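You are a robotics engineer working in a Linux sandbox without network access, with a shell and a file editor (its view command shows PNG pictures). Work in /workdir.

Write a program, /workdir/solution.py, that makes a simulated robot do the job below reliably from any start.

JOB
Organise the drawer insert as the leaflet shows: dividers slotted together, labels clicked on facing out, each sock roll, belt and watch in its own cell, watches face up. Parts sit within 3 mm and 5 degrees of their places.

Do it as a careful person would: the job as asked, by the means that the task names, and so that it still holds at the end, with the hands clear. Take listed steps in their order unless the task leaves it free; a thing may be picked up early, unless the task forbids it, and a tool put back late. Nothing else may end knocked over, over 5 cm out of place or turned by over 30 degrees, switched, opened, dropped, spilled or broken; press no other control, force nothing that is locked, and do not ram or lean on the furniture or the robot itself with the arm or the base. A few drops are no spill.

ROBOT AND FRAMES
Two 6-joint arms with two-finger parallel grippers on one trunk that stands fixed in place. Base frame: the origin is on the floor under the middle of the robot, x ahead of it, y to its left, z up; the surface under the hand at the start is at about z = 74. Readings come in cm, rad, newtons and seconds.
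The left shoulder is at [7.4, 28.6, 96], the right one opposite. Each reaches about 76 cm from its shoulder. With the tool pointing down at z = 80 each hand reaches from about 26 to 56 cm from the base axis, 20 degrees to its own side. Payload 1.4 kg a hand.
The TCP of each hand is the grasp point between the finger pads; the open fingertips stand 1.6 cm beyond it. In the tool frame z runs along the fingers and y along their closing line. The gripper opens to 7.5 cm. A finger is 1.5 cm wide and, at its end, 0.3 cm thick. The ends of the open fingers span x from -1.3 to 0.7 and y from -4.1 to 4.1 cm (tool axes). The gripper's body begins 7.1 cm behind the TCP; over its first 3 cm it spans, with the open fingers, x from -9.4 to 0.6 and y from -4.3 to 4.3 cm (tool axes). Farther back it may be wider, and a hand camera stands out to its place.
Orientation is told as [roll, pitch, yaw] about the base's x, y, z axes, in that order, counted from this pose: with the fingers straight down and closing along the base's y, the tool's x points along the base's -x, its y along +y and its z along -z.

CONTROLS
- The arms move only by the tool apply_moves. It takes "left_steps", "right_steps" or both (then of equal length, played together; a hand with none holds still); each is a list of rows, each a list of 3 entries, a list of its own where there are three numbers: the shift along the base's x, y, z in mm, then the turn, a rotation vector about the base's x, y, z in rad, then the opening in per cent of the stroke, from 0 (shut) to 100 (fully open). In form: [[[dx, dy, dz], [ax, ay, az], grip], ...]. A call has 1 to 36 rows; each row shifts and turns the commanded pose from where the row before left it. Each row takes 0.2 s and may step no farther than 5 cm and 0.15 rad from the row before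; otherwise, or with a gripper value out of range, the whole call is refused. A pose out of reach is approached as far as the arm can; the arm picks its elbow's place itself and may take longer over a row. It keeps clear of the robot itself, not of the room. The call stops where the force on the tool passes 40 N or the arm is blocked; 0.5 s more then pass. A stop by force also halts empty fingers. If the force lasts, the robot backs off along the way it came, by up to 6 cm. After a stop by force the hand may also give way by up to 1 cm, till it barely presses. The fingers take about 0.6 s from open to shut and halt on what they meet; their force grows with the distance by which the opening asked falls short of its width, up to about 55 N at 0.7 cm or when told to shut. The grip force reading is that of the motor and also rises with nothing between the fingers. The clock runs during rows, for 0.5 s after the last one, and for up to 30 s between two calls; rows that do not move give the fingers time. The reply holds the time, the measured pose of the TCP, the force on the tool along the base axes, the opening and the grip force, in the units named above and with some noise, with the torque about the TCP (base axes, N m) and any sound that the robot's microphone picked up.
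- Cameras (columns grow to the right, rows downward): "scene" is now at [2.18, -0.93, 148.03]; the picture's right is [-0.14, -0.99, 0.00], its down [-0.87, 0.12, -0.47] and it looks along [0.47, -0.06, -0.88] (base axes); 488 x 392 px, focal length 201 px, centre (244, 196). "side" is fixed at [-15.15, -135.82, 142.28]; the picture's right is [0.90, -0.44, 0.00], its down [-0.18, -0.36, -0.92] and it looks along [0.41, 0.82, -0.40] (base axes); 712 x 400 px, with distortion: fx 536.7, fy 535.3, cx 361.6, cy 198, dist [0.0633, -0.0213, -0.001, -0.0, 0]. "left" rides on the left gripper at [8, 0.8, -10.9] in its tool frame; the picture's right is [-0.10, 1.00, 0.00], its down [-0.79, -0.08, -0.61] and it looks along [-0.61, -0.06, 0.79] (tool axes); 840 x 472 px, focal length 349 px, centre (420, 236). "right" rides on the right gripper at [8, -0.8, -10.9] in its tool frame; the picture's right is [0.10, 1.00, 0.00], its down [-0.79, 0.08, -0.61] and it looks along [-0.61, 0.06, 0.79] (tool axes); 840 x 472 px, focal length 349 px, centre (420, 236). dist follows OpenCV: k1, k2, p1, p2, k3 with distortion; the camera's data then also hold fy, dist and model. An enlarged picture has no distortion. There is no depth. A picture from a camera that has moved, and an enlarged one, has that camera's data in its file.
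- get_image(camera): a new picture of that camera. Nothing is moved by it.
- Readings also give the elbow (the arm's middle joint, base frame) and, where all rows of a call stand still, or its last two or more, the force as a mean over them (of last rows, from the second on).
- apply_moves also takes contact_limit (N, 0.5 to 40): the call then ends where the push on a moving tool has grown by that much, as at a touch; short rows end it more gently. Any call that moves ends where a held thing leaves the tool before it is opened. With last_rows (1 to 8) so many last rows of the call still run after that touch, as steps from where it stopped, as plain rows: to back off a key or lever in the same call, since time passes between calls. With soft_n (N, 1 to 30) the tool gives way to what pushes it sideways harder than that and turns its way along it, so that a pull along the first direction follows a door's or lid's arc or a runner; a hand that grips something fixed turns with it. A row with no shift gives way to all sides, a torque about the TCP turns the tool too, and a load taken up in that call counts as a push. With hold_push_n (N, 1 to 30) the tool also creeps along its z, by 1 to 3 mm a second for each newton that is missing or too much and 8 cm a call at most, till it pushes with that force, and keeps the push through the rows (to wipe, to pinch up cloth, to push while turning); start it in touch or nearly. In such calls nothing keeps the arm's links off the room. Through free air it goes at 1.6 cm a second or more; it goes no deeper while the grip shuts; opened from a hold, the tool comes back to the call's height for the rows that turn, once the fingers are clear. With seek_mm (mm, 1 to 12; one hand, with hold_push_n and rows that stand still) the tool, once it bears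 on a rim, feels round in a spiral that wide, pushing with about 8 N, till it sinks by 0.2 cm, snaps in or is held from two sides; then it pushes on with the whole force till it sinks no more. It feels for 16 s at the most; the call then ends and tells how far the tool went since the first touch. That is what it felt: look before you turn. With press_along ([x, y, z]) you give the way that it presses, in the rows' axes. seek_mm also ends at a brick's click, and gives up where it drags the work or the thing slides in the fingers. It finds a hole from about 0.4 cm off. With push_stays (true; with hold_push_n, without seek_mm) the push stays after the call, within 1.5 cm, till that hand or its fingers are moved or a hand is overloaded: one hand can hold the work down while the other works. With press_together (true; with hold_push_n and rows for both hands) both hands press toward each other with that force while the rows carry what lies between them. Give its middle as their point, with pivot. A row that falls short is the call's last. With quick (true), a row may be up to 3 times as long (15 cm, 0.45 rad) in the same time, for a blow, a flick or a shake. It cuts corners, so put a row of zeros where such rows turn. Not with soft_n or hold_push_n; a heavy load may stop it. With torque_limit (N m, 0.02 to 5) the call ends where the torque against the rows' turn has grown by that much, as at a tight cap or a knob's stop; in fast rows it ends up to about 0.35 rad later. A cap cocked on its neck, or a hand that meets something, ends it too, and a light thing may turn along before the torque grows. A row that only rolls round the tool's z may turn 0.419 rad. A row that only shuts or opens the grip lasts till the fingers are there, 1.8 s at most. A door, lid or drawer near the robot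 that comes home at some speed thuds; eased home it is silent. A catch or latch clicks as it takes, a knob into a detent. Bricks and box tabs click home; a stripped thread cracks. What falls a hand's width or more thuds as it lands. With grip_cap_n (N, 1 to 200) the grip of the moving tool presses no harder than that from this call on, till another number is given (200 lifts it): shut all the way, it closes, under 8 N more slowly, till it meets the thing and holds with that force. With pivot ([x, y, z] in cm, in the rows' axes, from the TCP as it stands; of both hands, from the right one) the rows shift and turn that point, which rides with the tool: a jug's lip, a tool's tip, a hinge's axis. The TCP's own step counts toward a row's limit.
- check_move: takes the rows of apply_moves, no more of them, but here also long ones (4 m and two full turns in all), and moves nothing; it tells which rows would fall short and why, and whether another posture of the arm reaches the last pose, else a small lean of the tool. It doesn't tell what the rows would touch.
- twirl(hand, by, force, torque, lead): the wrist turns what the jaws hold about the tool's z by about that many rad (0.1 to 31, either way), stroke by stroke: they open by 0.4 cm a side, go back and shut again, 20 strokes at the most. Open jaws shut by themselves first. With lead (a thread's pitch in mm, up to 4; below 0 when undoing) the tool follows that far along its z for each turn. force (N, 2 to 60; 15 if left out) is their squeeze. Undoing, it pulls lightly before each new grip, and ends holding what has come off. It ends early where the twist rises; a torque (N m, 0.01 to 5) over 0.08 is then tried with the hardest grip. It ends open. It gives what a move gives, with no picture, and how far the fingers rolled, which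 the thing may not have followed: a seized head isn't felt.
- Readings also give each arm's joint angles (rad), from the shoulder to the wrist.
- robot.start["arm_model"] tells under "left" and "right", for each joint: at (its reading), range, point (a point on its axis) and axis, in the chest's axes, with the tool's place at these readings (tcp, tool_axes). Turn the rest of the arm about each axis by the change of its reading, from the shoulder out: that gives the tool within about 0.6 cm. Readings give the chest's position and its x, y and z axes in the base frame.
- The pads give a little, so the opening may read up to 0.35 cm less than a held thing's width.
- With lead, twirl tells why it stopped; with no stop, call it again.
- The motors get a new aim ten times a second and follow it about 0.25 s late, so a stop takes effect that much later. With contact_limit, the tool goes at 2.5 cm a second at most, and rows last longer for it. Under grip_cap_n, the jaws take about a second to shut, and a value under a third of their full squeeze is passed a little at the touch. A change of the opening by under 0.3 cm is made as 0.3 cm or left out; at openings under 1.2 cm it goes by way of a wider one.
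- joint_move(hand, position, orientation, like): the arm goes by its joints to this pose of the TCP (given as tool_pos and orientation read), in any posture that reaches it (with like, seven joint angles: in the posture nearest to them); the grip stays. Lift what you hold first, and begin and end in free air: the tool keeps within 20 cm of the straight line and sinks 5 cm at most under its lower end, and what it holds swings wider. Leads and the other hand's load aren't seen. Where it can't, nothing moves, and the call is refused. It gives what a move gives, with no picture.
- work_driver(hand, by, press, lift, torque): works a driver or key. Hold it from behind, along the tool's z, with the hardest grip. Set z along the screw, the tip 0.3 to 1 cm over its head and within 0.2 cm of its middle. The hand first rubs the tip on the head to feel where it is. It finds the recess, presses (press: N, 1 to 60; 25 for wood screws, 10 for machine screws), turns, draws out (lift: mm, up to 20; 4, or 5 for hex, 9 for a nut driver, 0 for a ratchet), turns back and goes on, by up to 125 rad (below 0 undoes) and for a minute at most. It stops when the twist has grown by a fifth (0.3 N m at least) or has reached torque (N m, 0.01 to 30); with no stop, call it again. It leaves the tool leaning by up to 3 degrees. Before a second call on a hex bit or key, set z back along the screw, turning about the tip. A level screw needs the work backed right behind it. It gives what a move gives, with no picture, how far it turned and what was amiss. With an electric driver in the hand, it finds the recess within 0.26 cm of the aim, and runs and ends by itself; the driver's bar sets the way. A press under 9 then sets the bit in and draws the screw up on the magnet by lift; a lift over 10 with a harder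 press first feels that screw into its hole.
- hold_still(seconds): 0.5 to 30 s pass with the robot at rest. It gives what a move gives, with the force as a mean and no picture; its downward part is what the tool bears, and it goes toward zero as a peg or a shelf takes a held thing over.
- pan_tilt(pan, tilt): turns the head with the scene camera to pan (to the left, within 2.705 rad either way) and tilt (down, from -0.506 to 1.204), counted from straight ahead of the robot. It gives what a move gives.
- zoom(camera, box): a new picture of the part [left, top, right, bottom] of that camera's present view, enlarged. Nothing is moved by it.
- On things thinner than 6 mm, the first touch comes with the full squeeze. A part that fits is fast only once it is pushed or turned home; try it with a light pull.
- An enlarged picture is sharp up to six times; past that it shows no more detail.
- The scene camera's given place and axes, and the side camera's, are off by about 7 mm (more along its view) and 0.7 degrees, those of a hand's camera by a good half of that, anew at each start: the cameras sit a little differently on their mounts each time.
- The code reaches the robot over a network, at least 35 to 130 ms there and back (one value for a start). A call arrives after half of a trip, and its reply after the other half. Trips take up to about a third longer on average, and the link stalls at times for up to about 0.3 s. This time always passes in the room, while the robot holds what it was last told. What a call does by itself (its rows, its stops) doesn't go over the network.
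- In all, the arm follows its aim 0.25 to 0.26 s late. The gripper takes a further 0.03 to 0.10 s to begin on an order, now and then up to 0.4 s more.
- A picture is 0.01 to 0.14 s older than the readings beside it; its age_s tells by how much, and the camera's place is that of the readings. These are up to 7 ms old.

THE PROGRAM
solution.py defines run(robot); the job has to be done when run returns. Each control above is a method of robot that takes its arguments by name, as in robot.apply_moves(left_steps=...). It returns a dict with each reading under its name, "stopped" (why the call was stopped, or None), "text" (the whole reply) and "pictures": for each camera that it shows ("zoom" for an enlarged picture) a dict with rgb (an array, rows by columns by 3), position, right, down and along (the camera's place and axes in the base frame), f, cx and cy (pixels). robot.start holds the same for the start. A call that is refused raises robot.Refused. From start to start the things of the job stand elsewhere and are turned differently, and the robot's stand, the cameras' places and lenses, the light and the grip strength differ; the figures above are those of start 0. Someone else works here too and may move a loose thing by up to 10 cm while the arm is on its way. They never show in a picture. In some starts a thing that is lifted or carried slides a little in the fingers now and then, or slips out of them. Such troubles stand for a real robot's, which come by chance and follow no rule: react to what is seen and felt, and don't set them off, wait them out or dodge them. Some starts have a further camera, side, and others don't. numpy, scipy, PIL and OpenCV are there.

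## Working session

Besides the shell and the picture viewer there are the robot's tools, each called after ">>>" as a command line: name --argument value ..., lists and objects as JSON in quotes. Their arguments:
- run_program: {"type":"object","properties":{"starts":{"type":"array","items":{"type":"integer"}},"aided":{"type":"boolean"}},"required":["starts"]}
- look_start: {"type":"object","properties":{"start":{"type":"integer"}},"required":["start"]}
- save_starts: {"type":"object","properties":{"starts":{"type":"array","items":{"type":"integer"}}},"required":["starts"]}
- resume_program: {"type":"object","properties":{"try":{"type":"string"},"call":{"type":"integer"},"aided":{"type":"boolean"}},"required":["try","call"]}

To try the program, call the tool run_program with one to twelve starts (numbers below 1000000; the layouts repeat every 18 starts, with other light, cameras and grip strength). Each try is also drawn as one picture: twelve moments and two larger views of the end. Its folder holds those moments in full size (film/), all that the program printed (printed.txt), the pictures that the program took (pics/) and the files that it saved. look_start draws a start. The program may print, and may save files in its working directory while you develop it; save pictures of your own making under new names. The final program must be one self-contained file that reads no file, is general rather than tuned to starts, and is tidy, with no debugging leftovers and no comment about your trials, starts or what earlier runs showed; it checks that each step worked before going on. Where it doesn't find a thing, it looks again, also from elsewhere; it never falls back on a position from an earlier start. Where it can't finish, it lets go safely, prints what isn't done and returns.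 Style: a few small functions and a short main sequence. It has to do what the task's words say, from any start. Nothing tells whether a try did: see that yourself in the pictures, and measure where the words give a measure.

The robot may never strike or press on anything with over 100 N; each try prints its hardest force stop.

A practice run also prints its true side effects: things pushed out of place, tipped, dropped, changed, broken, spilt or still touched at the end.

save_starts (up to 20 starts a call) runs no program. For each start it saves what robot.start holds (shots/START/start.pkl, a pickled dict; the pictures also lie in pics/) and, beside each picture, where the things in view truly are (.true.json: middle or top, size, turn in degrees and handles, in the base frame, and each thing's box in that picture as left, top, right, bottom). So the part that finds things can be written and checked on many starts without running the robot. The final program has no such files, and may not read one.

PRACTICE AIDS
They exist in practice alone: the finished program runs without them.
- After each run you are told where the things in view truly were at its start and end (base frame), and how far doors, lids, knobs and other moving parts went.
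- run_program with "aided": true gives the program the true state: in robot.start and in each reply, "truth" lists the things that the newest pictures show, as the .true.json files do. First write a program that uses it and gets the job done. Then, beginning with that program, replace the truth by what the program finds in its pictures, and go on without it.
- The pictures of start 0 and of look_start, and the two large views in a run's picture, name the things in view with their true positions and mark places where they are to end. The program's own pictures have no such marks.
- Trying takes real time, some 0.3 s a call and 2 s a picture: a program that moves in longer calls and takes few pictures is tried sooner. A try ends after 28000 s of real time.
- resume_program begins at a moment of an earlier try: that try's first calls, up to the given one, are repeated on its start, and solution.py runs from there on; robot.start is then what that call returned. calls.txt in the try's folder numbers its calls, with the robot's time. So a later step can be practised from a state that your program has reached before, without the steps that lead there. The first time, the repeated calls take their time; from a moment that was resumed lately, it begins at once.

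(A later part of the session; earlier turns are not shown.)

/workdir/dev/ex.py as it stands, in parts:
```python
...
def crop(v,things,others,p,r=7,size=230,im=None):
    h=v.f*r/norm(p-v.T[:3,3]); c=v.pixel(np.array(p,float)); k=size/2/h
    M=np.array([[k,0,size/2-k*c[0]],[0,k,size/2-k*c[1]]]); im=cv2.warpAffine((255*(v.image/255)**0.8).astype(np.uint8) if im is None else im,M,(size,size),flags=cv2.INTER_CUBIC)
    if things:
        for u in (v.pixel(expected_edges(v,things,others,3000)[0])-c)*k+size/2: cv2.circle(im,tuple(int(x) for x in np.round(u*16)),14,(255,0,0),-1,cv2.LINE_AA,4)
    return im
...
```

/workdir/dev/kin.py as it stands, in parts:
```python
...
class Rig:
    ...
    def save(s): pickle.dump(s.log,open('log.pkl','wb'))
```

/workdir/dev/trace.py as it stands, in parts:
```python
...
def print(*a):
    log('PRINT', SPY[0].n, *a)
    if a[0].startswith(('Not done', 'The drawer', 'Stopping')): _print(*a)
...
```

```bash
cd /workdir; cat src/j_items.py src/b_models.py
```

```text
# ---------------------------------------------------------------- socks, belts and watches

class Item(Part):
    squeeze, loose, hover, headroom, watched = 20, (0.2, 0.3), 6.7, 9.0, False
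    placings = 3                        # how often it may yet be set into its cell, if it lies there
    ROUND, ACROSS, ENDS = np.arange(0, 360, 15), (90, 270), (0, 180)
    # for each kind: the yaws of a hold, its width, and its heights with their costs
    HOLDS = {'sock': [(ACROSS, 4.9, {2.7: 0, 3.3: 0.4}), (ENDS, 5.6, {2.9: 0.1, 3.6: 0.4, 4.1: 0.8})],
             'belt': [(ROUND, 5.7, {2.1: 0, 2.6: 0.4})],
             'watch': [(ACROSS, 4.45, {2.2: 0, 2.8: 0.4}), (ENDS, 5.25, {2.3: 0.2, 2.9: 0.6}),
                       (ROUND, 3.6, {4.6: LAST_RESORT})]}
    SIDES = [ry(a * DEG) for a in (0, 180, 90, -90)] + [rx(a * DEG) for a in (90, -90)]

    def __init__(self, name, shape, place):
        super().__init__(name, shape, place)
        self.kind, self.centre = name.split()[1], Thing(shape).middle()
        self.vain = []                  # where it has been looked for in vain
        self.alike = self.SIDES[:{'sock': 4, 'belt': 2, 'watch': 1}[self.kind]]

    def tilt(self):
        return np.arccos(self.T[2, 2].clip(-1, 1)) / DEG

    def slack(self, T):
        return 0.6 if T[2, 2] > 0.99 and abs(T[2, 3] - FLOOR_Z) < 0.3 else 1.2

    def vantage(self, arm, hand):
        pose = raised(hand, 3.5) @ shift(z=-4)
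        return pose if arm.room(pose) > 0.06 else raised(hand, 6)

    def turns(self):
        """The yaws in which it looks the same."""
        return np.array(self.ROUND if self.kind == 'belt' else self.ENDS) * DEG

    def grasps(self):
        """From above when it stands; from all round when it has tipped over."""
        if self.tilt() < 22:
            return [grasp_at((0, 0, height), hand_pose(0, yaw * DEG, lean * DEG)[:3, :3], 0.7, width, cost)
                    for yaws, width, heights in self.HOLDS[self.kind]
                    for height, cost in heights.items() for yaw in yaws
                    for lean in (-25, -12, 0, 10, 20, 28, 35, 41, 46)]
        square = [(rz(a * DEG) @ ry(b * DEG), 0) for a in (0, 90, 180, 270) for b in range(0, 360, 10)]
        skew = [(self.T[:3, :3].T @ hand_pose(0, yaw * DEG, lean * DEG)[:3, :3], 1.2)
                for yaw in self.ROUND for lean in (0, 20, 30, 40)]
        widths = [np.ptp(self.shape.corners @ R[:, 1]) + 0.15 for R, _ in square + skew]
        return [grasp_at(self.centre, R, depth, width, cost * width / 5 + 0.3 * (0.5 - depth))
                for (R, cost), width in zip(square + skew, widths) if width < 6.4 for depth in (0.5, -0.3, -0.9)]

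    def spots(self, bench, place, turns, drops):
        """The ways to set it upright at a place, unless another item lies there."""
        if any(norm(item.middle() - place[:3, 3]) < 5.5 for item in bench.items if item.known and item is not self):
            return []
        return [Spot(shift(z=drop) @ place @ frame(rz(yaw)), place @ frame(rz(yaw)), set_down, drop)
                for yaw in turns for drop in drops]

    def free_places(self, bench):
        """Some places on the mat with room around them."""
        spots = np.insert(mesh(np.arange(-10, 13, 2), np.arange(-38, -21, 2)), 2, 2, axis=1)
        room = np.min([t.distance(spots, 5) for t in bench.things(self, bench.rack)], 0)
        spots = spots[room >= min(4.2, room.max()), :2]
        return [shift(*min(spots, key=lambda p: norm(p - best))) for best in ((-10, -24), (-4, -24), (2, -32))]

    def refuges(self, bench, tilts=()):
        """The ways to lay it on the mat as it is, or with these tilts; the more upright the better."""
        spots = []
        for place, R, yaw in itertools.product(self.free_places(bench)[1:] + [shift(2, 28)],
                                               [self.T[:3, :3], *tilts], np.arange(8) * 45 * DEG):
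            T = place @ frame(rz(yaw) @ R) @ shift(*-self.centre)
            T = shift(z=0.25 - apply(T, self.shape.corners)[:, 2].min()) @ T
            if R[2, 2] > self.T[2, 2] or norm(apply(T, self.centre) - self.middle()) > 5:
                spots.append(Spot(T, T, set_down, 4 * (1 - R[2, 2]) + (place[1, 3] > 0)))
        return spots

    def goals(self, bench):
        """Its cell; but when it has tipped over, it is first set upright on the mat."""
        if self.tilt() < 22:
            drops = () if self.in_cell() and self.placings <= 0 else (0.15, 0.6, 1.1)
            return self.spots(bench, self.place, self.turns(), drops)
        tilts = [turn(a * DEG) for turn in (rx, ry) for a in (28, -28, 90, -90, 118, -118)]
        return self.refuges(bench, [R for R in tilts if R[2, 2] > self.T[2, 2] + 0.3] + [np.eye(3)])

    def stops(self, bench):
        """It can wait in an empty cell near the middle, or on a free part of the mat."""
        cells = [bench.insert.T @ shift(x, y, FLOOR_Z) for x in (-8, 0) for y in (-3.75, 3.75)]
        places = [T for T in cells + self.free_places(bench) if norm(gap(T, self.place)) > 1 and self.tilt() < 22]
        return [spot for T in places for spot in self.spots(bench, T, np.arange(4) * 90 * DEG, (0.15,))]

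    def refit(self, bench, views, reaches):
        """Its best fit to views, from where it is thought to be."""
        best = max((polish(views, self.shape, self.T, bench.scenery(self), reach) for reach in reaches),
                   key=lambda f: f.merit)
        log('   item', self.name, np.array(best[:2]), 'at', best.T[:3, 3], gap(self.T, best.T)[:3], (gap(self.T, best.T)[3:] / DEG).round())
        spin = gap(self.T, best.T)[3:] @ best.T[:3, 2] * (self.kind == 'belt')
        return best._replace(T=best.T @ frame(rz(-spin)))

    def still_there(self, bench, views):
        best = self.refit(bench, views, (0, 0.3))
        return best.share > 0.3 and norm(gap(self.T, best.T)[:3]) < 0.5

    def adopt(self, T):
        """Takes on the most upright pose that looks like this one; a nearly flat one is made flat."""
        middle, R = apply(T, self.centre), max((T[:3, :3] @ R for R in self.alike), key=lambda R: R[2, 2])
        level = min((TABLE_Z, 0, FLOOR_Z), key=lambda z: abs(middle[2] - self.centre[2] - z))
        if self.kind == 'belt':
            R = R @ rz(np.arctan2(-R[2, 0], R[2, 1]))
        self.T = frame(R, middle) @ shift(*-self.centre)
        if self.tilt() < 7 and abs(self.T[2, 3] - level) < 0.3:
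            self.T = frame(rz(np.arctan2(R[1, 0], R[0, 0])), (*middle[:2], level))

    def examine(self, bench):
        """Looks at it from several sides for how it lies; tells whether it is there."""
        self.known = False
        sides = [self.SIDES[k] for k in ((0, 1, 2, 4) if self.kind == 'watch' else (0, 4))]
        for _ in range(3):
            point, prev = self.middle(), Thing(self.shape, self.T, self.name)
            views = bench.inspect(point, 3, 10)
            if not views:
                return False
            best = self.refit(bench, views, (0, 0.4))
            if best.share < 0.62:
                best = max(best, fit_item(views, self.shape, sides, point, bench.scenery()), key=lambda f: f.merit)
            for v in views: keep(None, 'examine ' + self.name, v, [Thing(self.shape, best.T, self.name), prev] + [t for t in bench.parts if t.known])
            log('  examined', bench.robot.n, self.name, np.array(best[:2]), apply(best.T, self.centre), 'up %.2f' % best.T[2, 2])
            if best.merit > 0.25:
                self.adopt(best.T)
            if norm((self.middle() - point)[:2]) < 2.5:
                break
        self.known = best.merit > 0.42 and best.share > 0.3
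        return self.known

    def locate(self, bench):
        if self.T is None or not self.examine(bench):
            survey_items(bench)
            if not (self.known or self.T is not None and self.examine(bench)):
                self.vain += [] if self.T is None else [self.middle()[:2]]
                raise Trouble('it was not found')
        off, turned = self.misfit()
        self.done = off < 0.28 and turned < 4.5
        log('  judged', self.name, round(off, 2), round(turned, 1), self.done)

    def confirm(self, bench, arm):
        view = bench.balance(bench.look(arm), self)
        best = self.refit(bench, [view], (0, 0.7, 0.7)); keep(None, 'confirm', view, [Thing(self.shape, best.T, self.name)])
        if best.share < 0.3 or norm(gap(self.T, best.T)[:3]) > 0.8 or norm(gap(self.T, best.T)[3:]) > 15 * DEG:
            raise Trouble('it is not where it was')
        self.T = best.T

    def misfit(self):
        """How far (cm, degrees) it is from its place."""
        x = min((gap(self.T, self.place @ frame(rz(yaw))) for yaw in self.turns()), key=lambda x: abs(x[5]))
        return norm(x[:3]), self.tilt() if self.kind == 'belt' else norm(x[3:]) / DEG

    def in_cell(self):
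        return self.misfit()[0] < 1.9 and self.tilt() < 10

    def nearly_placed(self):
        return self.in_cell() and self.misfit()[1] < 4.5

    def clearing(self, bench):
        if not bench.on_insert(self.T):
            return super().clearing(bench)
        return min((item.place[:2, 3] - self.middle()[:2] for item in bench.items), key=norm)

    def review(self, bench, arm):
        self.known, self.placings = False, self.placings - int(self.in_cell())


def survey_items(bench):
    """Checks the waiting items from the head, and looks for lost ones from there and from the hands."""
    views = [bench.balance(view, *bench.items) for view in bench.from_above((2, -35, 2), (0, 0, 2))]
    bench.follow_insert()
    for item in bench.items:
        item.known = item.done or item.known and item.still_there(bench, views)
    lost = [item for item in bench.items if not item.known]
    points = [(-8, -26), (-8, -44), (5, -44), (15, -44), (15, -24), (5, -26)]
    xy = mesh(np.arange(-17, 23 if bench.unseen else 30, 1.25), np.arange(-55 if bench.unseen else -59, 38, 1.25))
    wanted = (xy[:, 1] < -18) | (xy[:, 0] > 15) & (xy[:, 1] < -10)
    if not bench.unseen:
        points += [(6, -9), (-7, -9), (-7, 8), (6, 8), (2, 26)]
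        wanted = np.all([xy[:, 0] < np.where(xy[:, 1] < -6, 30, 23)]
                        + [norm(xy - t.middle()[:2]) > 2 for t in bench.items if t.known], 0)
    views = [bench.balance(view) for view in views]
    views += [view for point in points for view in bench.inspect((*point, 3), 1, 14)]
    for v in views: keep(None, 'items', v, [t for t in bench.parts if t.known])
    for place in [place for item in lost for place in item.vain]:
        wanted &= norm(xy - place) > 3
    found = find_items(views, [item.name for item in lost], xy[wanted])
    lost = [item for item in lost if item.name in found]
    for item in lost:
        log('  found', item.name, round(found[item.name][1], 1), found[item.name][0][:2, 3])
        item.T, item.known = found[item.name][0], bool(bench.unseen)
    bench.unseen = []
    for item, best in [(item, item.refit(bench, views, (0, 0.3))) for item in lost if item.known]:
        flat = len(set(ground(apply(item.T, 0.7 * item.shape.corners)))) == 1
        item.T, item.known = best.T, flat and best.share > 0.35


def make_items():
    return [Item(name, shape, shift(*cell, FLOOR_Z)) for name, (shape, cell) in ITEMS.items()]
# ---------------------------------------------------------------- the things of the job

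TABLE_Z, FLOOR_Z, RIM_Z = -0.8, 0.8, 6.0
WHITE, FELT, MAT, WOOD = (242, 248, 254), (165, 165, 163), (64, 73, 89), (138, 111, 79)
BEECH, WALNUT, SHADE, BLACK = (200, 168, 122), (115, 72, 50), (90, 90, 90), (0, 0, 0)
CUSHION, DUSK = (195, 186, 174), (26, 26, 26)
RACK_Y, LONG_X, SHORT_Y = (20.5, 24.3, 28.1, 31.9, 35.7), (4, -4), (-7.5, 0, 7.5)


def finger(side):
    """One finger, with its inner face at y = 0: a thin blade and the wedge behind it."""
    tip = box((-0.72, 0.46), (0, 0.29 * side), (1.52,))
    waist = box((-2.93, 0.54), (0.02 * side, 0.74 * side), (-1.22,))
    root = box((-5.9, 0.54), (0.06 * side, 2.46 * side), (-5.3,))
    return Shape([(np.vstack([tip, waist]), BLACK), (np.vstack([waist, root]), BLACK)], 0.25)


FINGERS = finger(-1), finger(1)
WRIST_PARTS = Shape([(box((-8, -0.8), (-3.6, 3.6), (-21, -8.8)), BLACK),
                     (box((-0.8, 9.8), (-2.1, 2.1), (-12.8, -9.8)), BLACK)], 0.8)
GUARD = Shape([(box((-17, 15), (-13, 13), (-30, 9)), BLACK)], 3)      # room left around an idle hand
BACKDROP = Shape([(box((-9, 3), (-9, 9), (1.6, 1.61)), WHITE)], 50)


@functools.lru_cache(None)
def palm(half):
    return Shape([(np.vstack([box((-6.2, 1.1), (-half, half), (-5.0,)),
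                              box((-9.4, 1.1), (-half, half), (-6.4, -8.8))]), BLACK)], 0.8)


def hand_parts(T, width):
    """Both fingers and the palm, which the fingers' carriers widen as they open."""
    return [Thing(FINGERS[0], T @ shift(y=-width / 2)), Thing(FINGERS[1], T @ shift(y=width / 2)),
            Thing(palm(max(4.4, round(width) / 2 + 2.6)), T)]


def insert_solids(floor=FELT):
    solids = [(box((-12.5, 12.5), (-15.5, 15.5), (0, FLOOR_Z)), floor)]
    for s in (-1, 1):
        solids += [(box((12 * s, 13 * s), (-16, 16), (0, RIM_Z)), WHITE),
                   (box((-13, 13), (15 * s, 16 * s), (0, RIM_Z)), WHITE)]
        for half, deep, top, colour in ((0.65, 0.6, 4.4, WHITE), (0.24, 0.61, 4.0, SHADE)):
            solids += [(box((12 * s, (12 - deep) * s), (y - half, y + half), (1, top)), colour)
                       for y in SHORT_Y]
            solids += [(box((x - half, x + half), (15 * s, (15 - deep) * s), (1, top)), colour)
                       for x in LONG_X]
    return solids


def rack_solids():
    """The mat with the blocks that hold the dividers and the stands for the labels."""
    solids = [(box((-17.5, 35), (-58, 58), (TABLE_Z - 0.01, TABLE_Z)), WOOD),
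              (box((-15.05, 19), (-44.05, 44.05), (TABLE_Z, -0.01)), BEECH),
              (box((-14.72, 18.67), (-43.72, 43.72), (-0.1, 0)), MAT)]
    solids += [(box((x - 0.45, x + 0.45), (38.9, 43.5), (0, 2.4)), BEECH) for x in (-8, 2, 12)]
    for y, s, t in itertools.product(RACK_Y, (-1, 1), (-1, 1)):
        x = 2 + s * (11 if y < 26 else 8.5)
        solids.append((box((x - 0.78, x + 0.78), (y + 0.3 * t, y + 0.87 * t), (0, 1.4)), BEECH))
    return solids


INSERT, RACK = Shape(insert_solids()), Shape(rack_solids())
SHADED_INSERT = Shape(insert_solids(DUSK))                # as it looks around the things in its cells


def divider_shape(half, notches, up, colour):
    """A divider along x: a bar, and the teeth between the notches on its upper or lower side."""
    cuts = np.r_[-half, np.ravel([(x - 0.25, x + 0.25) for x in notches]), half].reshape(-1, 2)
    return Shape([(box((-half, half), (-0.2, 0.2), (0, -2 * up)), colour)]
                 + [(box(xs, (-0.2, 0.2), (0, 2 * up)), colour) for xs in cuts])


LONG = divider_shape(14.95, SHORT_Y, 1, WALNUT)
SHORT = divider_shape(11.95, sorted(LONG_X), -1, BEECH)
LEAFLET = Thing(Shape([(box((28, 60), (-70, 0), (8, 35)), BLACK)], 3))
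UNSEEN = Thing(Shape([(box((-17, 22), (-52, -17), (0, 4.8)), BLACK)], 3))   # where the items lie about
PLATFORM = Shape([(box((-30, 15.3), (-47, 47), (78, 85.4)), (42, 43, 46))], 1.5)


@functools.lru_cache(None)
def clutter(x, y):
    """The back of the table, where other things lie; but there is a bay around a part at x, y."""
    ys, fronts = (-90, y - 13, y - 7, y + 7, y + 13, 90), np.maximum(24, (0, x - 3, x + 5, x - 3, 0))
    return Thing(Shape([(box((front, 60), ys[k:k + 2], (TABLE_Z, 9)), BLACK) for k, front in enumerate(fronts)], 3))


def label_shape(colour):
    """A label as it sits on the front wall: the web on top, the long leg with the text outside."""
    legs = [[(0.84 * s, 0), (0.54 * s, 0), (0.54 * s, 0.45 - h), (0.74 * s, -h), (0.84 * s, -h)]
            for s, h in ((-1, 2.0), (1, 1.1))]
    solids = [box((-0.84, 0.84), (-2.2, 2.2), (0, 0.5))] + [prism(leg, (-2.2, 2.2), 1) for leg in legs]
    text = box((-0.85, -0.7), (-1.93, 1.93), (-0.25, -1.65))
    return Shape([(solid, colour) for solid in solids], 0.2, [(text, WHITE)])


def rounded(a, b, power, count=16):
    """The outline of an oval with these half axes, the squarer the higher the power."""
    t = (np.arange(count) + 0.5) * 2 * np.pi / count
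    r = (abs(np.cos(t)) ** power + abs(np.sin(t)) ** power) ** (-1 / power)
    return np.c_[a * r * np.cos(t), b * r * np.sin(t)]


def disc(radius, zs):
    return prism(rounded(radius, radius, 2), zs, 2)


def pillow(section, height, ends):
    """A body along y, made of a section scaled by k at y and at -y for each (k, y) in ends."""
    return np.vstack([prism(section * k + (0, height), (-y, y), 1) for k, y in ends])


def sock_shape(colour):
    """A sock roll on the ground, with its axis along y."""
    return Shape([(pillow(rounded(2.42, 2.35, 3), 2.4, ((1, 2.42), (0.92, 2.71))), colour)], 0.5)


def belt_shape(top, side):
    return Shape([(disc(2.7, (0, 2.95)), side), (disc(2.7, (2.95, 3)), top),
                  (disc(0.58, (-0.01, 3.01)), np.multiply(side, 0.3))], 0.5)


def watch_shape(colour):
    """A watch on its cushion, with the strap along x."""
    return Shape([(pillow(rounded(2.16, 1.81, 4, 12), 1.99, ((1, 2.1), (0.76, 2.62))), CUSHION),
                  (pillow(rounded(2.23, 2.02, 4, 12), 2.02, ((1, 0.45),)), colour),
                  (disc(1.78, (3.85, 4.43)), colour), (disc(1.45, (4.3, 4.45)), WHITE)], 0.5)


LABELS = {'pink label': (label_shape((225, 138, 170)), 7.5),
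          'green label': (label_shape((86, 150, 106)), -3.75),
          'yellow label': (label_shape((228, 200, 80)), -11.25)}
ITEMS = {'white sock': (sock_shape((250, 254, 260)), (8, 11.25)),
         'grey sock': (sock_shape((168, 173, 180)), (0, 11.25)),
         'black sock': (sock_shape((29, 30, 32)), (-8, 11.25)),
         'pink sock': (sock_shape((275, 57, 175)), (8, 3.75)),
         'teal sock': (sock_shape((75, 172, 159)), (0, 3.75)),
         'red sock': (sock_shape((126, 32, 43)), (-8, 3.75)),
         'black belt': (belt_shape((46, 46, 45), (24, 23, 22)), (8, -3.75)),
         'brown belt': (belt_shape((138, 92, 70), (85, 50, 34)), (0, -3.75)),
         'cream belt': (belt_shape((265, 258, 232), (170, 160, 142)), (-8, -3.75)),
         'gold watch': (watch_shape((175, 140, 62)), (8, -11.25)),
         'blue watch': (watch_shape((70, 112, 190)), (0, -11.25)),
         'red watch': (watch_shape((175, 68, 66)), (-8, -11.25))}
```

```bash
cd /workdir; cat src/e_motion.py; ls runs | tail -20
```

```text
# ---------------------------------------------------------------- moving an arm

def clearances(parts, obstacles, cap):
    """The least distance of each obstacle from these things, up to cap."""
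    points = np.vstack([apply(t.T, t.shape.points) for t in parts])
    low, high, least = points.min(0) - cap, points.max(0) + cap, np.full(len(obstacles), float(cap))
    for k, obstacle in enumerate(obstacles):
        corners = apply(obstacle.T, obstacle.shape.corners)
        if (corners.min(0) < high).all() and (corners.max(0) > low).all():
            least[k] = obstacle.distance(points, cap).min()
            edges = apply(obstacle.T, obstacle.shape.points)
            edges = edges[((edges > low) & (edges < high)).all(1)]
            if len(edges):
                least[k] = min(least[k], *[t.distance(edges, cap).min() for t in parts])
    return least


def clearance(parts, obstacles, cap=2.0):
    return clearances(parts, obstacles, cap).min()


def raised(hand, height):
    """A hand's pose moved up, square to its closing line."""
    up = np.array([0, 0, 1]) - hand[2, 1] * hand[:3, 1]
    return shift(*up * height / norm(up)) @ hand


def eased(count):
    return (1 - np.cos(np.pi * np.arange(1, count + 1) / count)) / 2


class Arm:
    """Brings a hand to true poses in the world, against the friction in the arm's joints."""

    def __init__(self, robot, side):
        self.robot, self.side = robot, side
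        mount = inv(read_pose(robot.start, side)) @ camera_pose(robot.start['pictures'][side])
        self.calibration = Calibration(FEET[side], mount)
        self.command = inv(FEET[side]) @ read_pose(robot.start, side)
        self.q = self.aim = angles_for(self.command)
        self.play, self.bias = np.zeros(6), np.zeros(6)
        self.drag = np.array([0.19, 0.32, 0.36, 0.47, 0.4, 0.3]) * DEG
        self.opening, self.held, self.hold, self.span = 7.5, None, None, 0.0
        self.heard, self.astray = '', False
        self.update(robot.start)

    def update(self, reply):
        q = angles_for(inv(FEET[self.side]) @ read_pose(reply, self.side))
        self.play = np.clip(self.play + (q - self.q) / (0.15 * DEG), -1, 1)
        self.q, self.reply, self.width = q, reply, reply[self.side + '_width']
        self.T = self.calibration.hand(q, self.play)
        if self.held:
            self.held.T = self.T @ self.hold
        if self.width < 0.4 * self.span or 'left the tool' in str(reply.get('stopped')):
            self.held = None

    def parts(self, T=None, width=None):
        """The hand and what it holds, at a pose."""
        T = self.T if T is None else T
        parts = hand_parts(T, self.width if width is None else width) + [Thing(WRIST_PARTS, T)]
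        return parts + ([Thing(self.held.shape, T @ self.hold)] if self.held else [])

    def outline(self):
        """All of the arm that can hide something from another camera."""
        joints = apply(self.calibration.foot, chain(self.q)[1][1:5])
        cube = box(*[(-4.5, 4.5)] * 3)
        links = Shape([(np.vstack([a + cube, b + cube]), BLACK) for a, b in zip(joints, joints[1:])], 50)
        return self.parts()[:4] + [Thing(links)]

    def room(self, T):
        """How far (rad) the joints would be from their limits at a pose; below 0: out of reach."""
        q = self.calibration.angles(T, rounds=1)
        return np.nan_to_num(np.minimum(q - JOINT_LOW, JOINT_HIGH - q).min(), nan=-1.0)

    def send(self, aims, **options):
        """Commands these joint angles, one row each or more where the step is long."""
        rows, grain = [], np.repeat([0.01, 0.01 * DEG], 3)      # the robot rounds each row to this
        for pose in [chain(aim)[0] for aim in aims]:
            step = gap(self.command, pose)
            for left in range(int(max(norm(step[:3]) / 4.5, norm(step[3:]) / 0.14)) + 1, 0, -1):
                step = np.round(gap(self.command, pose) / left / grain) * grain
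                self.command = nudge(self.command, step)
                rows.append([list(step[:3] * 10), list(step[3:]), self.opening / 0.075])
        self.aim, held = aims[-1], self.held
        for k in range(0, len(rows), 36):
            self.update(self.robot.apply_moves(**{self.side + '_steps': rows[k:k + 36]}, **options))
            self.heard += str(self.reply.get('heard', ''))
            faults = [text for key, text in self.reply.items()
                      if text and (key == 'stopped' or 'out of reach' in key)]
            if faults or held is not self.held:
                self.aim, self.astray = self.q + self.bias, True
                raise Trouble(f'the {self.side} arm stopped: {(faults + ["the grip is empty"])[0]}')

    def back_off(self, height=6.0):
        """Lifts the hand from what it may touch; after a stop, it also sets the commanded pose anew."""
        for rise in (height, height / 2):
            if self.room(raised(self.T, rise)) > 0:
                self.slide(raised(self.T, rise), 1.0, not self.astray)
                break
        if self.astray:
            self.aim, self.astray = np.clip(self.q + self.bias, JOINT_LOW, JOINT_HIGH), False
            self.command = chain(self.aim)[0]
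            T = FEET[self.side] @ self.command
            angles = Rotation.from_matrix(T[:3, :3] @ DOWN).as_euler('xyz')
            self.update(self.robot.joint_move(hand=self.side, position=list(T[:3, 3]), orientation=list(angles),
                                              like=self.reply[self.side + '_joint angles']))

    def lag(self, q, way):
        """By how much joints that move these ways stay behind their aims, from friction and weight."""
        load = weight_torques(*chain(q)) * DEG
        return self.bias - SAG * load + (self.drag + LOAD_FRICTION * abs(load)) * way

    def follow(self, path, free=True):
        """Moves through these joint angles, each aimed beyond by what its friction will take."""
        before, at, lead, way, aims = self.q, self.q, self.aim - self.q, np.zeros(6), []
        for q in path:
            moves = abs(q - at) > 0.07 * DEG
            way, at = np.where(moves, np.sign(q - at), way), np.where(moves, q, at)
            aims.append(at + np.where(way, self.lag(at, way), lead))
        self.send(aims + aims[-1:])
        if free:
            short = np.clip(at - self.q, -0.6 * DEG, 0.6 * DEG) * abs(way)
            stuck = abs(self.q - before) < 0.04 * DEG
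            self.bias = 0.9 * self.bias + np.where(stuck, 0.06 * DEG * way, 0.12 * short)
            self.drag = np.maximum(self.drag + 0.04 * short * way, 0.1 * DEG)

    def slide(self, T, step=1.0, free=True):
        """Moves the hand in a straight line."""
        x = gap(self.T, T)
        count = int(1.6 * max(norm(x[:3]), 25 * norm(x[3:])) / step) + 1
        poses = [nudge(self.T, s * x) for s in eased(count)]
        if min(self.room(pose) for pose in poses) < -0.04:
            raise Trouble(f'a pose is out of reach of the {self.side} arm')
        change = self.calibration.angles(T) - self.q
        play = np.where(abs(change) > 0.3 * DEG, np.sign(change), self.play)
        self.follow([self.calibration.angles(pose, play) for pose in poses], free)

    def settle(self, T, within=0.1, points=np.zeros((1, 3)), tries=8):
        """Slides to a pose and corrects till the given points of the hand are near their places."""
        for _ in range(tries):
            miss = norm(apply(self.T, points) - apply(T, points)).max()
            if miss < within and norm(gap(self.T, T)[3:]) < 10 * DEG * within:
                break
            self.slide(T)

    def descend(self, T, within):
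        """Settles at a pose a little lower down, unless the hand catches on something."""
        for _ in range(2):
            self.slide(T, 0.7, False)
            if self.T[2, 3] < T[2, 3] + 0.6:
                return self.settle(T, within, tries=5)
        raise Trouble('the hand has caught on something')

    def urge(self, T):
        """Aims farther by as much as the hand has stayed short of a pose."""
        short = self.calibration.angles(T, self.play) - self.q
        self.send([self.aim + s * short for s in (0.5, 1, 1)])

    def bear(self, T, force, point):
        """Aims at a pose and so far beyond it that the arm's soft joints push with this force (N)."""
        q = self.calibration.angles(T)
        hand, points, axes = chain(q)
        X = hand @ inv(T)
        torques = np.cross(axes, apply(X, point) - points) @ X[:3, :3] @ force / 100
        goal = q + torques / STIFFNESS + self.lag(q, np.tanh(torques / STIFFNESS / DEG))
        self.send([self.aim + s * (goal - self.aim) for s in (0.25, 0.5, 0.75, 1, 1)])

    def relax(self):
        """Takes the strain off the joints where they stand."""
        self.bear(self.T, np.zeros(3), self.T[:3, 3])

    def swing(self, goal, obstacles, margin=1.5, tries=2):
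        """Moves by the joints to these angles, in an arc high or near enough to clear the obstacles."""
        def room(q):
            return clearances(self.parts(self.calibration.hand(q, 0)), obstacles, margin)

        needed = np.minimum(room(self.q), room(goal))
        needed = np.minimum(needed - 0.15, 0.7 * needed)
        for rise, tuck in ((0, 0), (0.1, 0), (0.2, 0), (0.35, 0), (0.1, 0.4), (0.2, 0.7), (0.5, 0), (0, 1),
                           (0.35, 1)):
            s = eased(int(max(abs(goal - self.q).max(), 2 * rise + tuck) / 0.05) + 3)
            path, arc = self.q + np.outer(s, goal - self.q), 4 * s * (1 - s)
            path[:, 1:4] += tuck * arc[:, None] * (TUCKED - path[:, 1:4])
            path[:, 1] -= rise * np.sqrt(arc)
            if all((room(q) >= needed).all() for q in path):
                return self.follow(path)
        if tries == 1:
            raise Trouble(f'no free way for the {self.side} arm')
        self.back_off(4)
        self.swing(goal, obstacles, margin / 2, tries - 1)

    def grip(self, opening, rows=3, **options):
        self.opening = float(np.clip(opening, 0, 7.5))
        self.send([self.aim] * rows, **options)

    def take(self, thing):
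        self.held, self.hold = thing, inv(self.T) @ thing.T

    def let_go(self, extra=0.9):
        self.held = None
        self.grip(max(self.width, self.span) + extra)
        self.back_off()
031_start92
031_start93
031_start94
031_start95
032_start85
033_start100
033_start101
033_start102
033_start103
033_start105
033_start107
033_start109
033_start111
033_start96
033_start97
033_start98
033_start99
034_start107
035_start107
036_start107
```

```bash
cd /workdir; ls runs/033_start96 runs/033_start96/film; ls runs/033_start96/pics | tail -5; python -c "
from PIL import Image
import glob
for f in sorted(glob.glob('runs/033_start96/film/*'))[-3:]:
    try: print(f, Image.open(f).size)
    except Exception as e: print(f)
"; du -sh runs; df -h /workdir | tail -1
```

```text
runs/033_start96:
calls.pkl
calls.txt
ck_1006_gold_watch.pkl
ck_1039_blue_watch.pkl
ck_1067_red_watch.pkl
ck_128_front_long_divider.pkl
ck_163_right_short_divider.pkl
ck_195_middle_short_divider.pkl
ck_229_left_short_divider.pkl
ck_347_pink_label.pkl
ck_460_green_label.pkl
ck_531_yellow_label.pkl
ck_589_white_sock.pkl
ck_621_grey_sock.pkl
ck_684_black_sock.pkl
ck_741_pink_sock.pkl
ck_801_teal_sock.pkl
ck_834_red_sock.pkl
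ck_879_black_belt.pkl
ck_914_brown_belt.pkl
ck_954_cream_belt.pkl
ck_95_back_long_divider.pkl
film
film.png
log.txt
pics
printed.txt
solution.py
views.pkl

runs/033_start96/film:
00_0s.png
01_55s.png
02_138s.png
03_220s.png
04_341s.png
05_537s.png
06_826s.png
07_1021s.png
08_1288s.png
09_1596s.png
10_2071s.png
11_2424s.png
995_zoom.png
996_right.json
996_right.png
997_zoom.json
997_zoom.png
runs/033_start96/film/09_1596s.png (640, 400)
runs/033_start96/film/10_2071s.png (640, 400)
runs/033_start96/film/11_2424s.png (640, 400)
12G	runs
/dev/vda        252G   14G   68G  17% /
```

View /workdir/runs/033_start96/film.png

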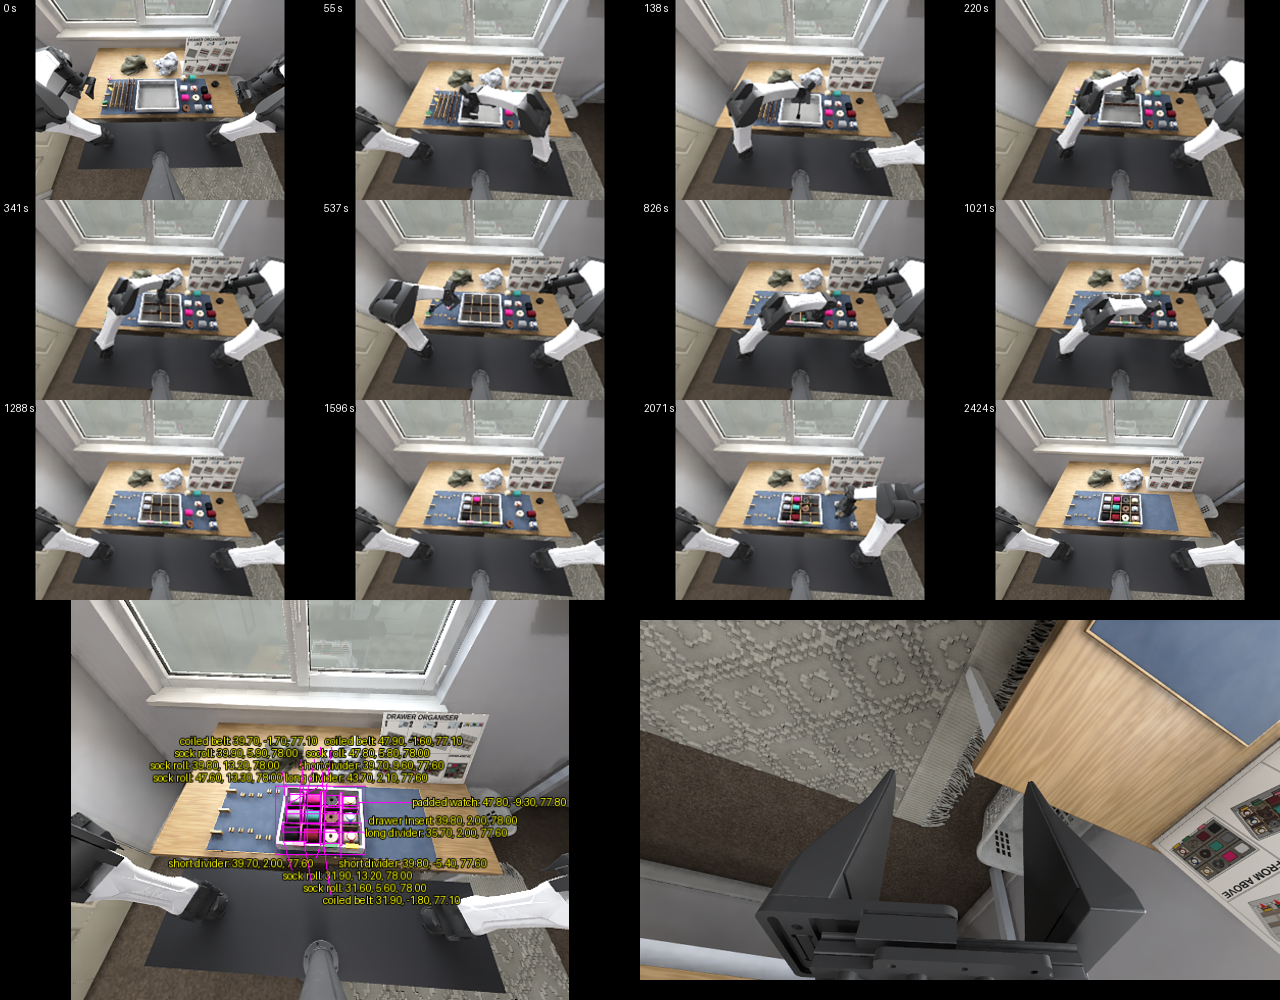

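```bash
cd /workdir; cat > dev/ends.py <<'E'
import sys, glob, re, os
from PIL import Image, ImageDraw
runs = sorted(glob.glob(f'runs/{sys.argv[1]}_start*'), key=lambda r: int(r.split('start')[1]))
if len(sys.argv) > 2: runs = runs[int(sys.argv[2]):int(sys.argv[3])]
tiles = []
for r in runs:
    fs = sorted(glob.glob(r + '/pics/*_zoom.png'), key=lambda f: int(os.path.basename(f).split('_')[0]))
    im = Image.open(fs[-1]).convert('RGB')
    w, h = im.size
    im = im.crop((int(w*.14), int(h*.16), int(w*.86), int(h*.86))).resize((480, 375), Image.LANCZOS)
    ImageDraw.Draw(im).text((4, 4), r[5:] + ' ' + os.path.basename(fs[-1]), fill=(255, 0, 0))
    tiles.append(im)
n = 3
out = Image.new('RGB', (480*n, 375*((len(tiles)+n-1)//n)))
for k, t in enumerate(tiles): out.paste(t, (480*(k % n), 375*(k//n)))
out.save('dev/t.png'); print(out.size, w, h)
E
python dev/ends.py 033
```

```text
(1440, 1500) 488 392
```

View /workdir/dev/t.png

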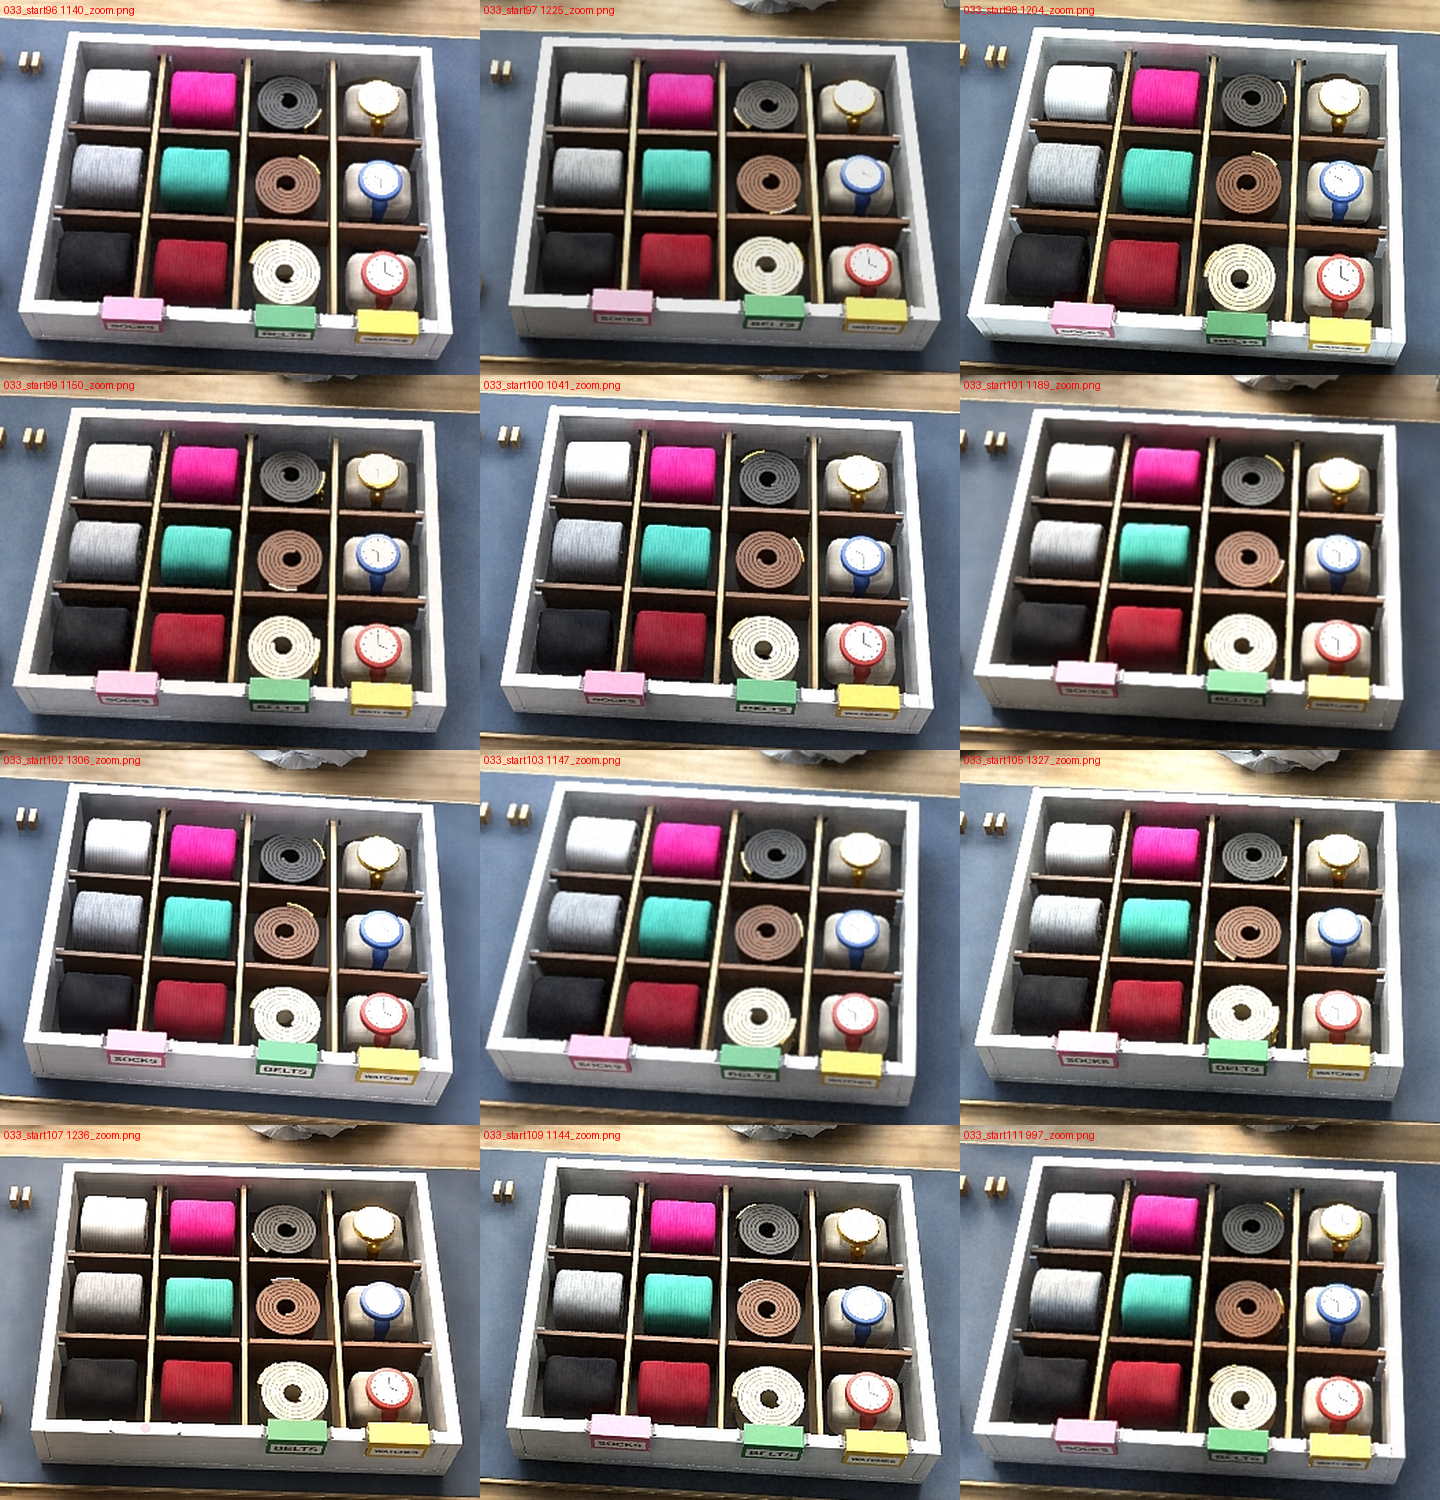

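```bash
cd /workdir; grep -l -i -E "left the tool|grip is empty" runs/*/printed.txt | while read f; do echo "== $f"; grep -i -E "left the tool|grip is empty" $f | cut -c1-170; tail -1 $f | cut -c1-150; done; ls -d runs/*_start* | wc -l; cat dev/sub.py; cat dev/tr.sh
```

```text
== runs/019_start18/printed.txt
blue watch 45 the right arm stopped: stopped in row 1 (right hand): the held thing left the tool; the commanded pose is now the measured one
brown belt 0 lean 0 2.78:5.59 2.59:5.59 2.31:5.61 2.15:5.61 1.84:5.61 1.47:5.63 1.29:5.63 1.15:5.63
== runs/023_start29/printed.txt
teal sock: the right arm stopped: the grip is empty
grey sock: the right arm stopped: stopped in row 27 (right hand): the held thing left the tool; the commanded pose is now the measured one
Not done: white sock, grey sock, teal sock, black belt, brown belt, cream belt, gold watch, blue watch, red watch
== runs/034_start107/printed.txt
    raise Trouble(f'the {self.side} arm stopped: {(faults + ["the grip is empty"])[0]}')

123
def _p(f): return f if '.' in f else '/workdir/src/%s.py'%f
def sub(f,*pairs):
    f=_p(f); s=open(f).read()
    for a,b in zip(pairs[::2],pairs[1::2]):
        assert s.count(a)==1,(f,a,s.count(a)); s=s.replace(a,b)
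    open(f,'w').write(s)
def between(f,a,b,new):
    f=_p(f); s=open(f).read(); i=s.index(a); j=s.index(b,i) if b else len(s); open(f,'w').write(s[:i]+new+s[j:])
#!/bin/bash
for d in /workdir/runs/$1_start*; do echo "== ${d##*start} moves $(grep -c ^MOVE $d/log.txt)"; grep -E "^(PRINT|NO PLAN|TIME|DROP)" $d/log.txt | grep -v "organised\|for practice" | sed -E 's/^PRINT //; s/ +/ /g; s/; the commanded.*//' | cut -c1-${2:-110}; done
```

```bash
cd /workdir; for f in runs/0[23]*/printed.txt; do n=$(grep -c -i "divider" $f); [ $n -gt 0 ] && { echo "== $f"; grep -i "divider" $f | grep -v "^MOVE\|measure" | cut -c1-130 | uniq -c | head -4; }; done 2>/dev/null | head -120
```

```text
== runs/023_start18/printed.txt
      5 back long divider: a pose is out of reach of the right arm
      5 front long divider: a pose is out of reach of the right arm
      5 back long divider: a pose is out of reach of the right arm
      5 front long divider: a pose is out of reach of the right arm
== runs/023_start25/printed.txt
      5 back long divider: a pose is out of reach of the right arm
      5 front long divider: a pose is out of reach of the right arm
      5 back long divider: a pose is out of reach of the right arm
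      5 front long divider: a pose is out of reach of the right arm
== runs/023_start33/printed.txt
      1 back long divider: it does not go down its slots; trying again
== runs/026_start48/printed.txt
      1 Stopping: without all dividers there are no cells to fill
      1 Not done: back long divider, right short divider, middle short divider, left short divider, pink label, green label, yellow label,
== runs/026_start53/printed.txt
      1 Stopping: without all dividers there are no cells to fill
      1 Not done: back long divider, front long divider, right short divider, middle short divider, left short divider, pink label, green 
== runs/027_start51/printed.txt
      1 Stopping: without all dividers there are no cells to fill
      1 Not done: left short divider, pink label, green label, yellow label, white sock, grey sock, black sock, pink sock, teal sock, red 
== runs/031_start87/printed.txt
      1 Not done: back long divider, front long divider, right short divider, middle short divider, left short divider, pink label, green 
```

```bash
cd /workdir; for r in 026_start48 026_start53 027_start51 031_start87; do echo "== $r"; cat runs/$r/printed.txt | head -3 | cut -c1-200; grep -E "^(MOVE|NO PLAN|TROUBLE|PRINT)" runs/$r/log.txt | cut -c1-150 | head -12; done; grep -h -E "^(TROUBLE|PRINT)" runs/0{26,27,28,29,30,31,33}*/log.txt | grep -i -E "left the tool|grip is empty" | grep ^PRINT | cut -c1-100
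```

```text
== 026_start48
Stopping: without all dividers there are no cells to fill
Not done: back long divider, right short divider, middle short divider, left short divider, pink label, green label, yellow label, white sock, grey sock, black sock, pink sock, teal sock, red sock, bl
MOVE back long divider 51 left 0.4 from [ 2.  20.5  2. ] [yaw -0 lean 36] to [4.  0.  2.8] [yaw -90 lean 36] slot_divider t 149.4
PRINT 68 back long divider: a pose is out of reach of the left arm; trying again
PRINT 74 back long divider: a pose is out of reach of the left arm; trying again
PRINT 79 back long divider: a pose is out of reach of the left arm; trying again
PRINT 84 back long divider: a pose is out of reach of the left arm
TROUBLE 84 back long divider a pose is out of reach of the left arm
MOVE back long divider 112 left 0.4 from [ 1.98 20.51  2.05] [yaw 0 lean 36] to [4.  0.  2.8] [yaw -90 lean 36] slot_divider t 252.9
PRINT 137 back long divider: a pose is out of reach of the left arm; trying again
PRINT 142 back long divider: a pose is out of reach of the left arm; trying again
PRINT 148 back long divider: a pose is out of reach of the left arm; trying again
PRINT 153 back long divider: a pose is out of reach of the left arm
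TROUBLE 153 back long divider a pose is out of reach of the left arm
== 026_start53
Stopping: without all dividers there are no cells to fill
Not done: back long divider, front long divider, right short divider, middle short divider, left short divider, pink label, green label, yellow label, white sock, grey sock, black sock, pink sock, tea
MOVE back long divider 52 left 0.4 from [ 2.  20.5  2. ] [yaw -0 lean 24] to [4.  0.  2.8] [yaw -90 lean 24] slot_divider t 157.6
PRINT 84 back long divider: it does not go down its slots; trying again
PRINT 120 back long divider: it does not go down its slots; trying again
PRINT 153 back long divider: it does not go down its slots; trying again
PRINT 181 back long divider: it does not go down its slots
TROUBLE 181 back long divider it does not go down its slots
PRINT 211 back long divider: it was not found
TROUBLE 211 back long divider it was not found
PRINT 217 back long divider: it was not found
TROUBLE 217 back long divider it was not found
PRINT 223 back long divider: it was not found
TROUBLE 223 back long divider it was not found
== 027_start51
Stopping: without all dividers there are no cells to fill
Not done: left short divider, pink label, green label, yellow label, white sock, grey sock, black sock, pink sock, teal sock, red sock, black belt, brown belt, cream belt, gold watch, blue watch, red 
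MOVE back long divider 47 left 0.4 from [ 2.  20.5  2. ] [yaw -0 lean 30] to [4.  0.  2.8] [yaw -90 lean 30] slot_divider t 133.4
MOVE front long divider 89 left 0.4 from [ 2.  24.3  2. ] [yaw -0 lean 17] to [-4.   0.   2.8] [yaw -90 lean 17] slot_divider t 196.9
MOVE right short divider 125 left 0.4 from [ 2.  28.1  2. ] [yaw -0 lean 30] to [ 0.  -7.5  2.8] [yaw -0 lean 30] slot_divider t 250.9
PRINT 205 right short divider: it does not go down its slots; trying again
MOVE middle short divider 233 left 0.4 from [ 2.  31.9  2. ] [yaw -0 lean 17] to [-0.11  0.16  2.8 ] [yaw -1 lean 17] slot_divider t 399.5
MOVE left short divider 269 left 0.4 from [ 2.  35.7  2. ] [yaw -0 lean 17] to [-0.01  7.66  2.8 ] [yaw -1 lean 17] slot_divider t 450.4
PRINT 354 left short divider: it does not go down its slots; trying again
PRINT 401 left short divider: it does not go down its slots; trying again
PRINT 456 left short divider: it does not go down its slots; trying again
PRINT 499 left short divider: it does not go down its slots
TROUBLE 499 left short divider it does not go down its slots
MOVE left short divider 523 left 0.4 from [-2.35 35.49  2.25] [yaw -1 lean 11] to [-0.74  7.82  2.8 ] [yaw 1 lean 10] slot_divider t 810.6
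== 031_start87
Stopping: the right arm could not be calibrated
Not done: back long divider, front long divider, right short divider, middle short divider, left short divider, pink label, green label, yellow label, white sock, grey sock, black sock, pink sock, tea
PRINT 24 Stopping: the right arm could not be calibrated
PRINT 26 Not done: back long divider, front long divider, right short divider, middle short divider, left short divider, pink label, green label, yell
PRINT 384 pink sock: the right arm stopped: stopped in row 6 (right hand): the held thing left the t
PRINT 766 blue watch: the right arm stopped: stopped in row 12 (right hand): the held thing left the
PRINT 767 blue watch: the right arm stopped: the grip is empty
PRINT 826 blue watch: the right arm stopped: stopped in row 8 (right hand): the held thing left the 
PRINT 861 red watch: the right arm stopped: stopped in row 7 (right hand): the held thing left the t
PRINT 60 back long divider: the left arm stopped: stopped in row 9 (left hand): the held thing left 
PRINT 125 front long divider: the left arm stopped: stopped in row 7 (left hand): the held thing lef
PRINT 601 grey sock: the right arm stopped: stopped in row 5 (right hand): the held thing left the t
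PRINT 354 red watch: the right arm stopped: the grip is empty
PRINT 1130 brown belt: the right arm stopped: stopped in row 9 (right hand): the held thing left the
PRINT 396 red watch: the right arm stopped: stopped in row 16 (right hand): the held thing left the 
PRINT 600 blue watch: the right arm stopped: the grip is empty
PRINT 1013 grey sock: the left arm stopped: stopped in row 3 (left hand): the held thing left the to
PRINT 427 brown belt: the right arm stopped: the grip is empty
PRINT 611 teal sock: the right arm stopped: the grip is empty
PRINT 576 black sock: the left arm stopped: the grip is empty
PRINT 702 grey sock: the left arm stopped: the grip is empty
PRINT 576 brown belt: the right arm stopped: the grip is empty
PRINT 370 red sock: the left arm stopped: the grip is empty
PRINT 358 brown belt: the right arm stopped: the grip is empty
PRINT 413 brown belt: the left arm stopped: the grip is empty
PRINT 472 brown belt: the right arm stopped: the grip is empty
PRINT 595 pink sock: the left arm stopped: stopped in row 9 (left hand): the held thing left the too
PRINT 626 grey sock: the right arm stopped: stopped in row 10 (right hand): the held thing left the 
PRINT 909 brown belt: the left arm stopped: stopped in row 7 (left hand): the held thing left the to
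PRINT 795 black belt: the right arm stopped: stopped in row 10 (right hand): the held thing left the
PRINT 752 black belt: the right arm stopped: stopped in row 9 (right hand): the held thing left the 
```

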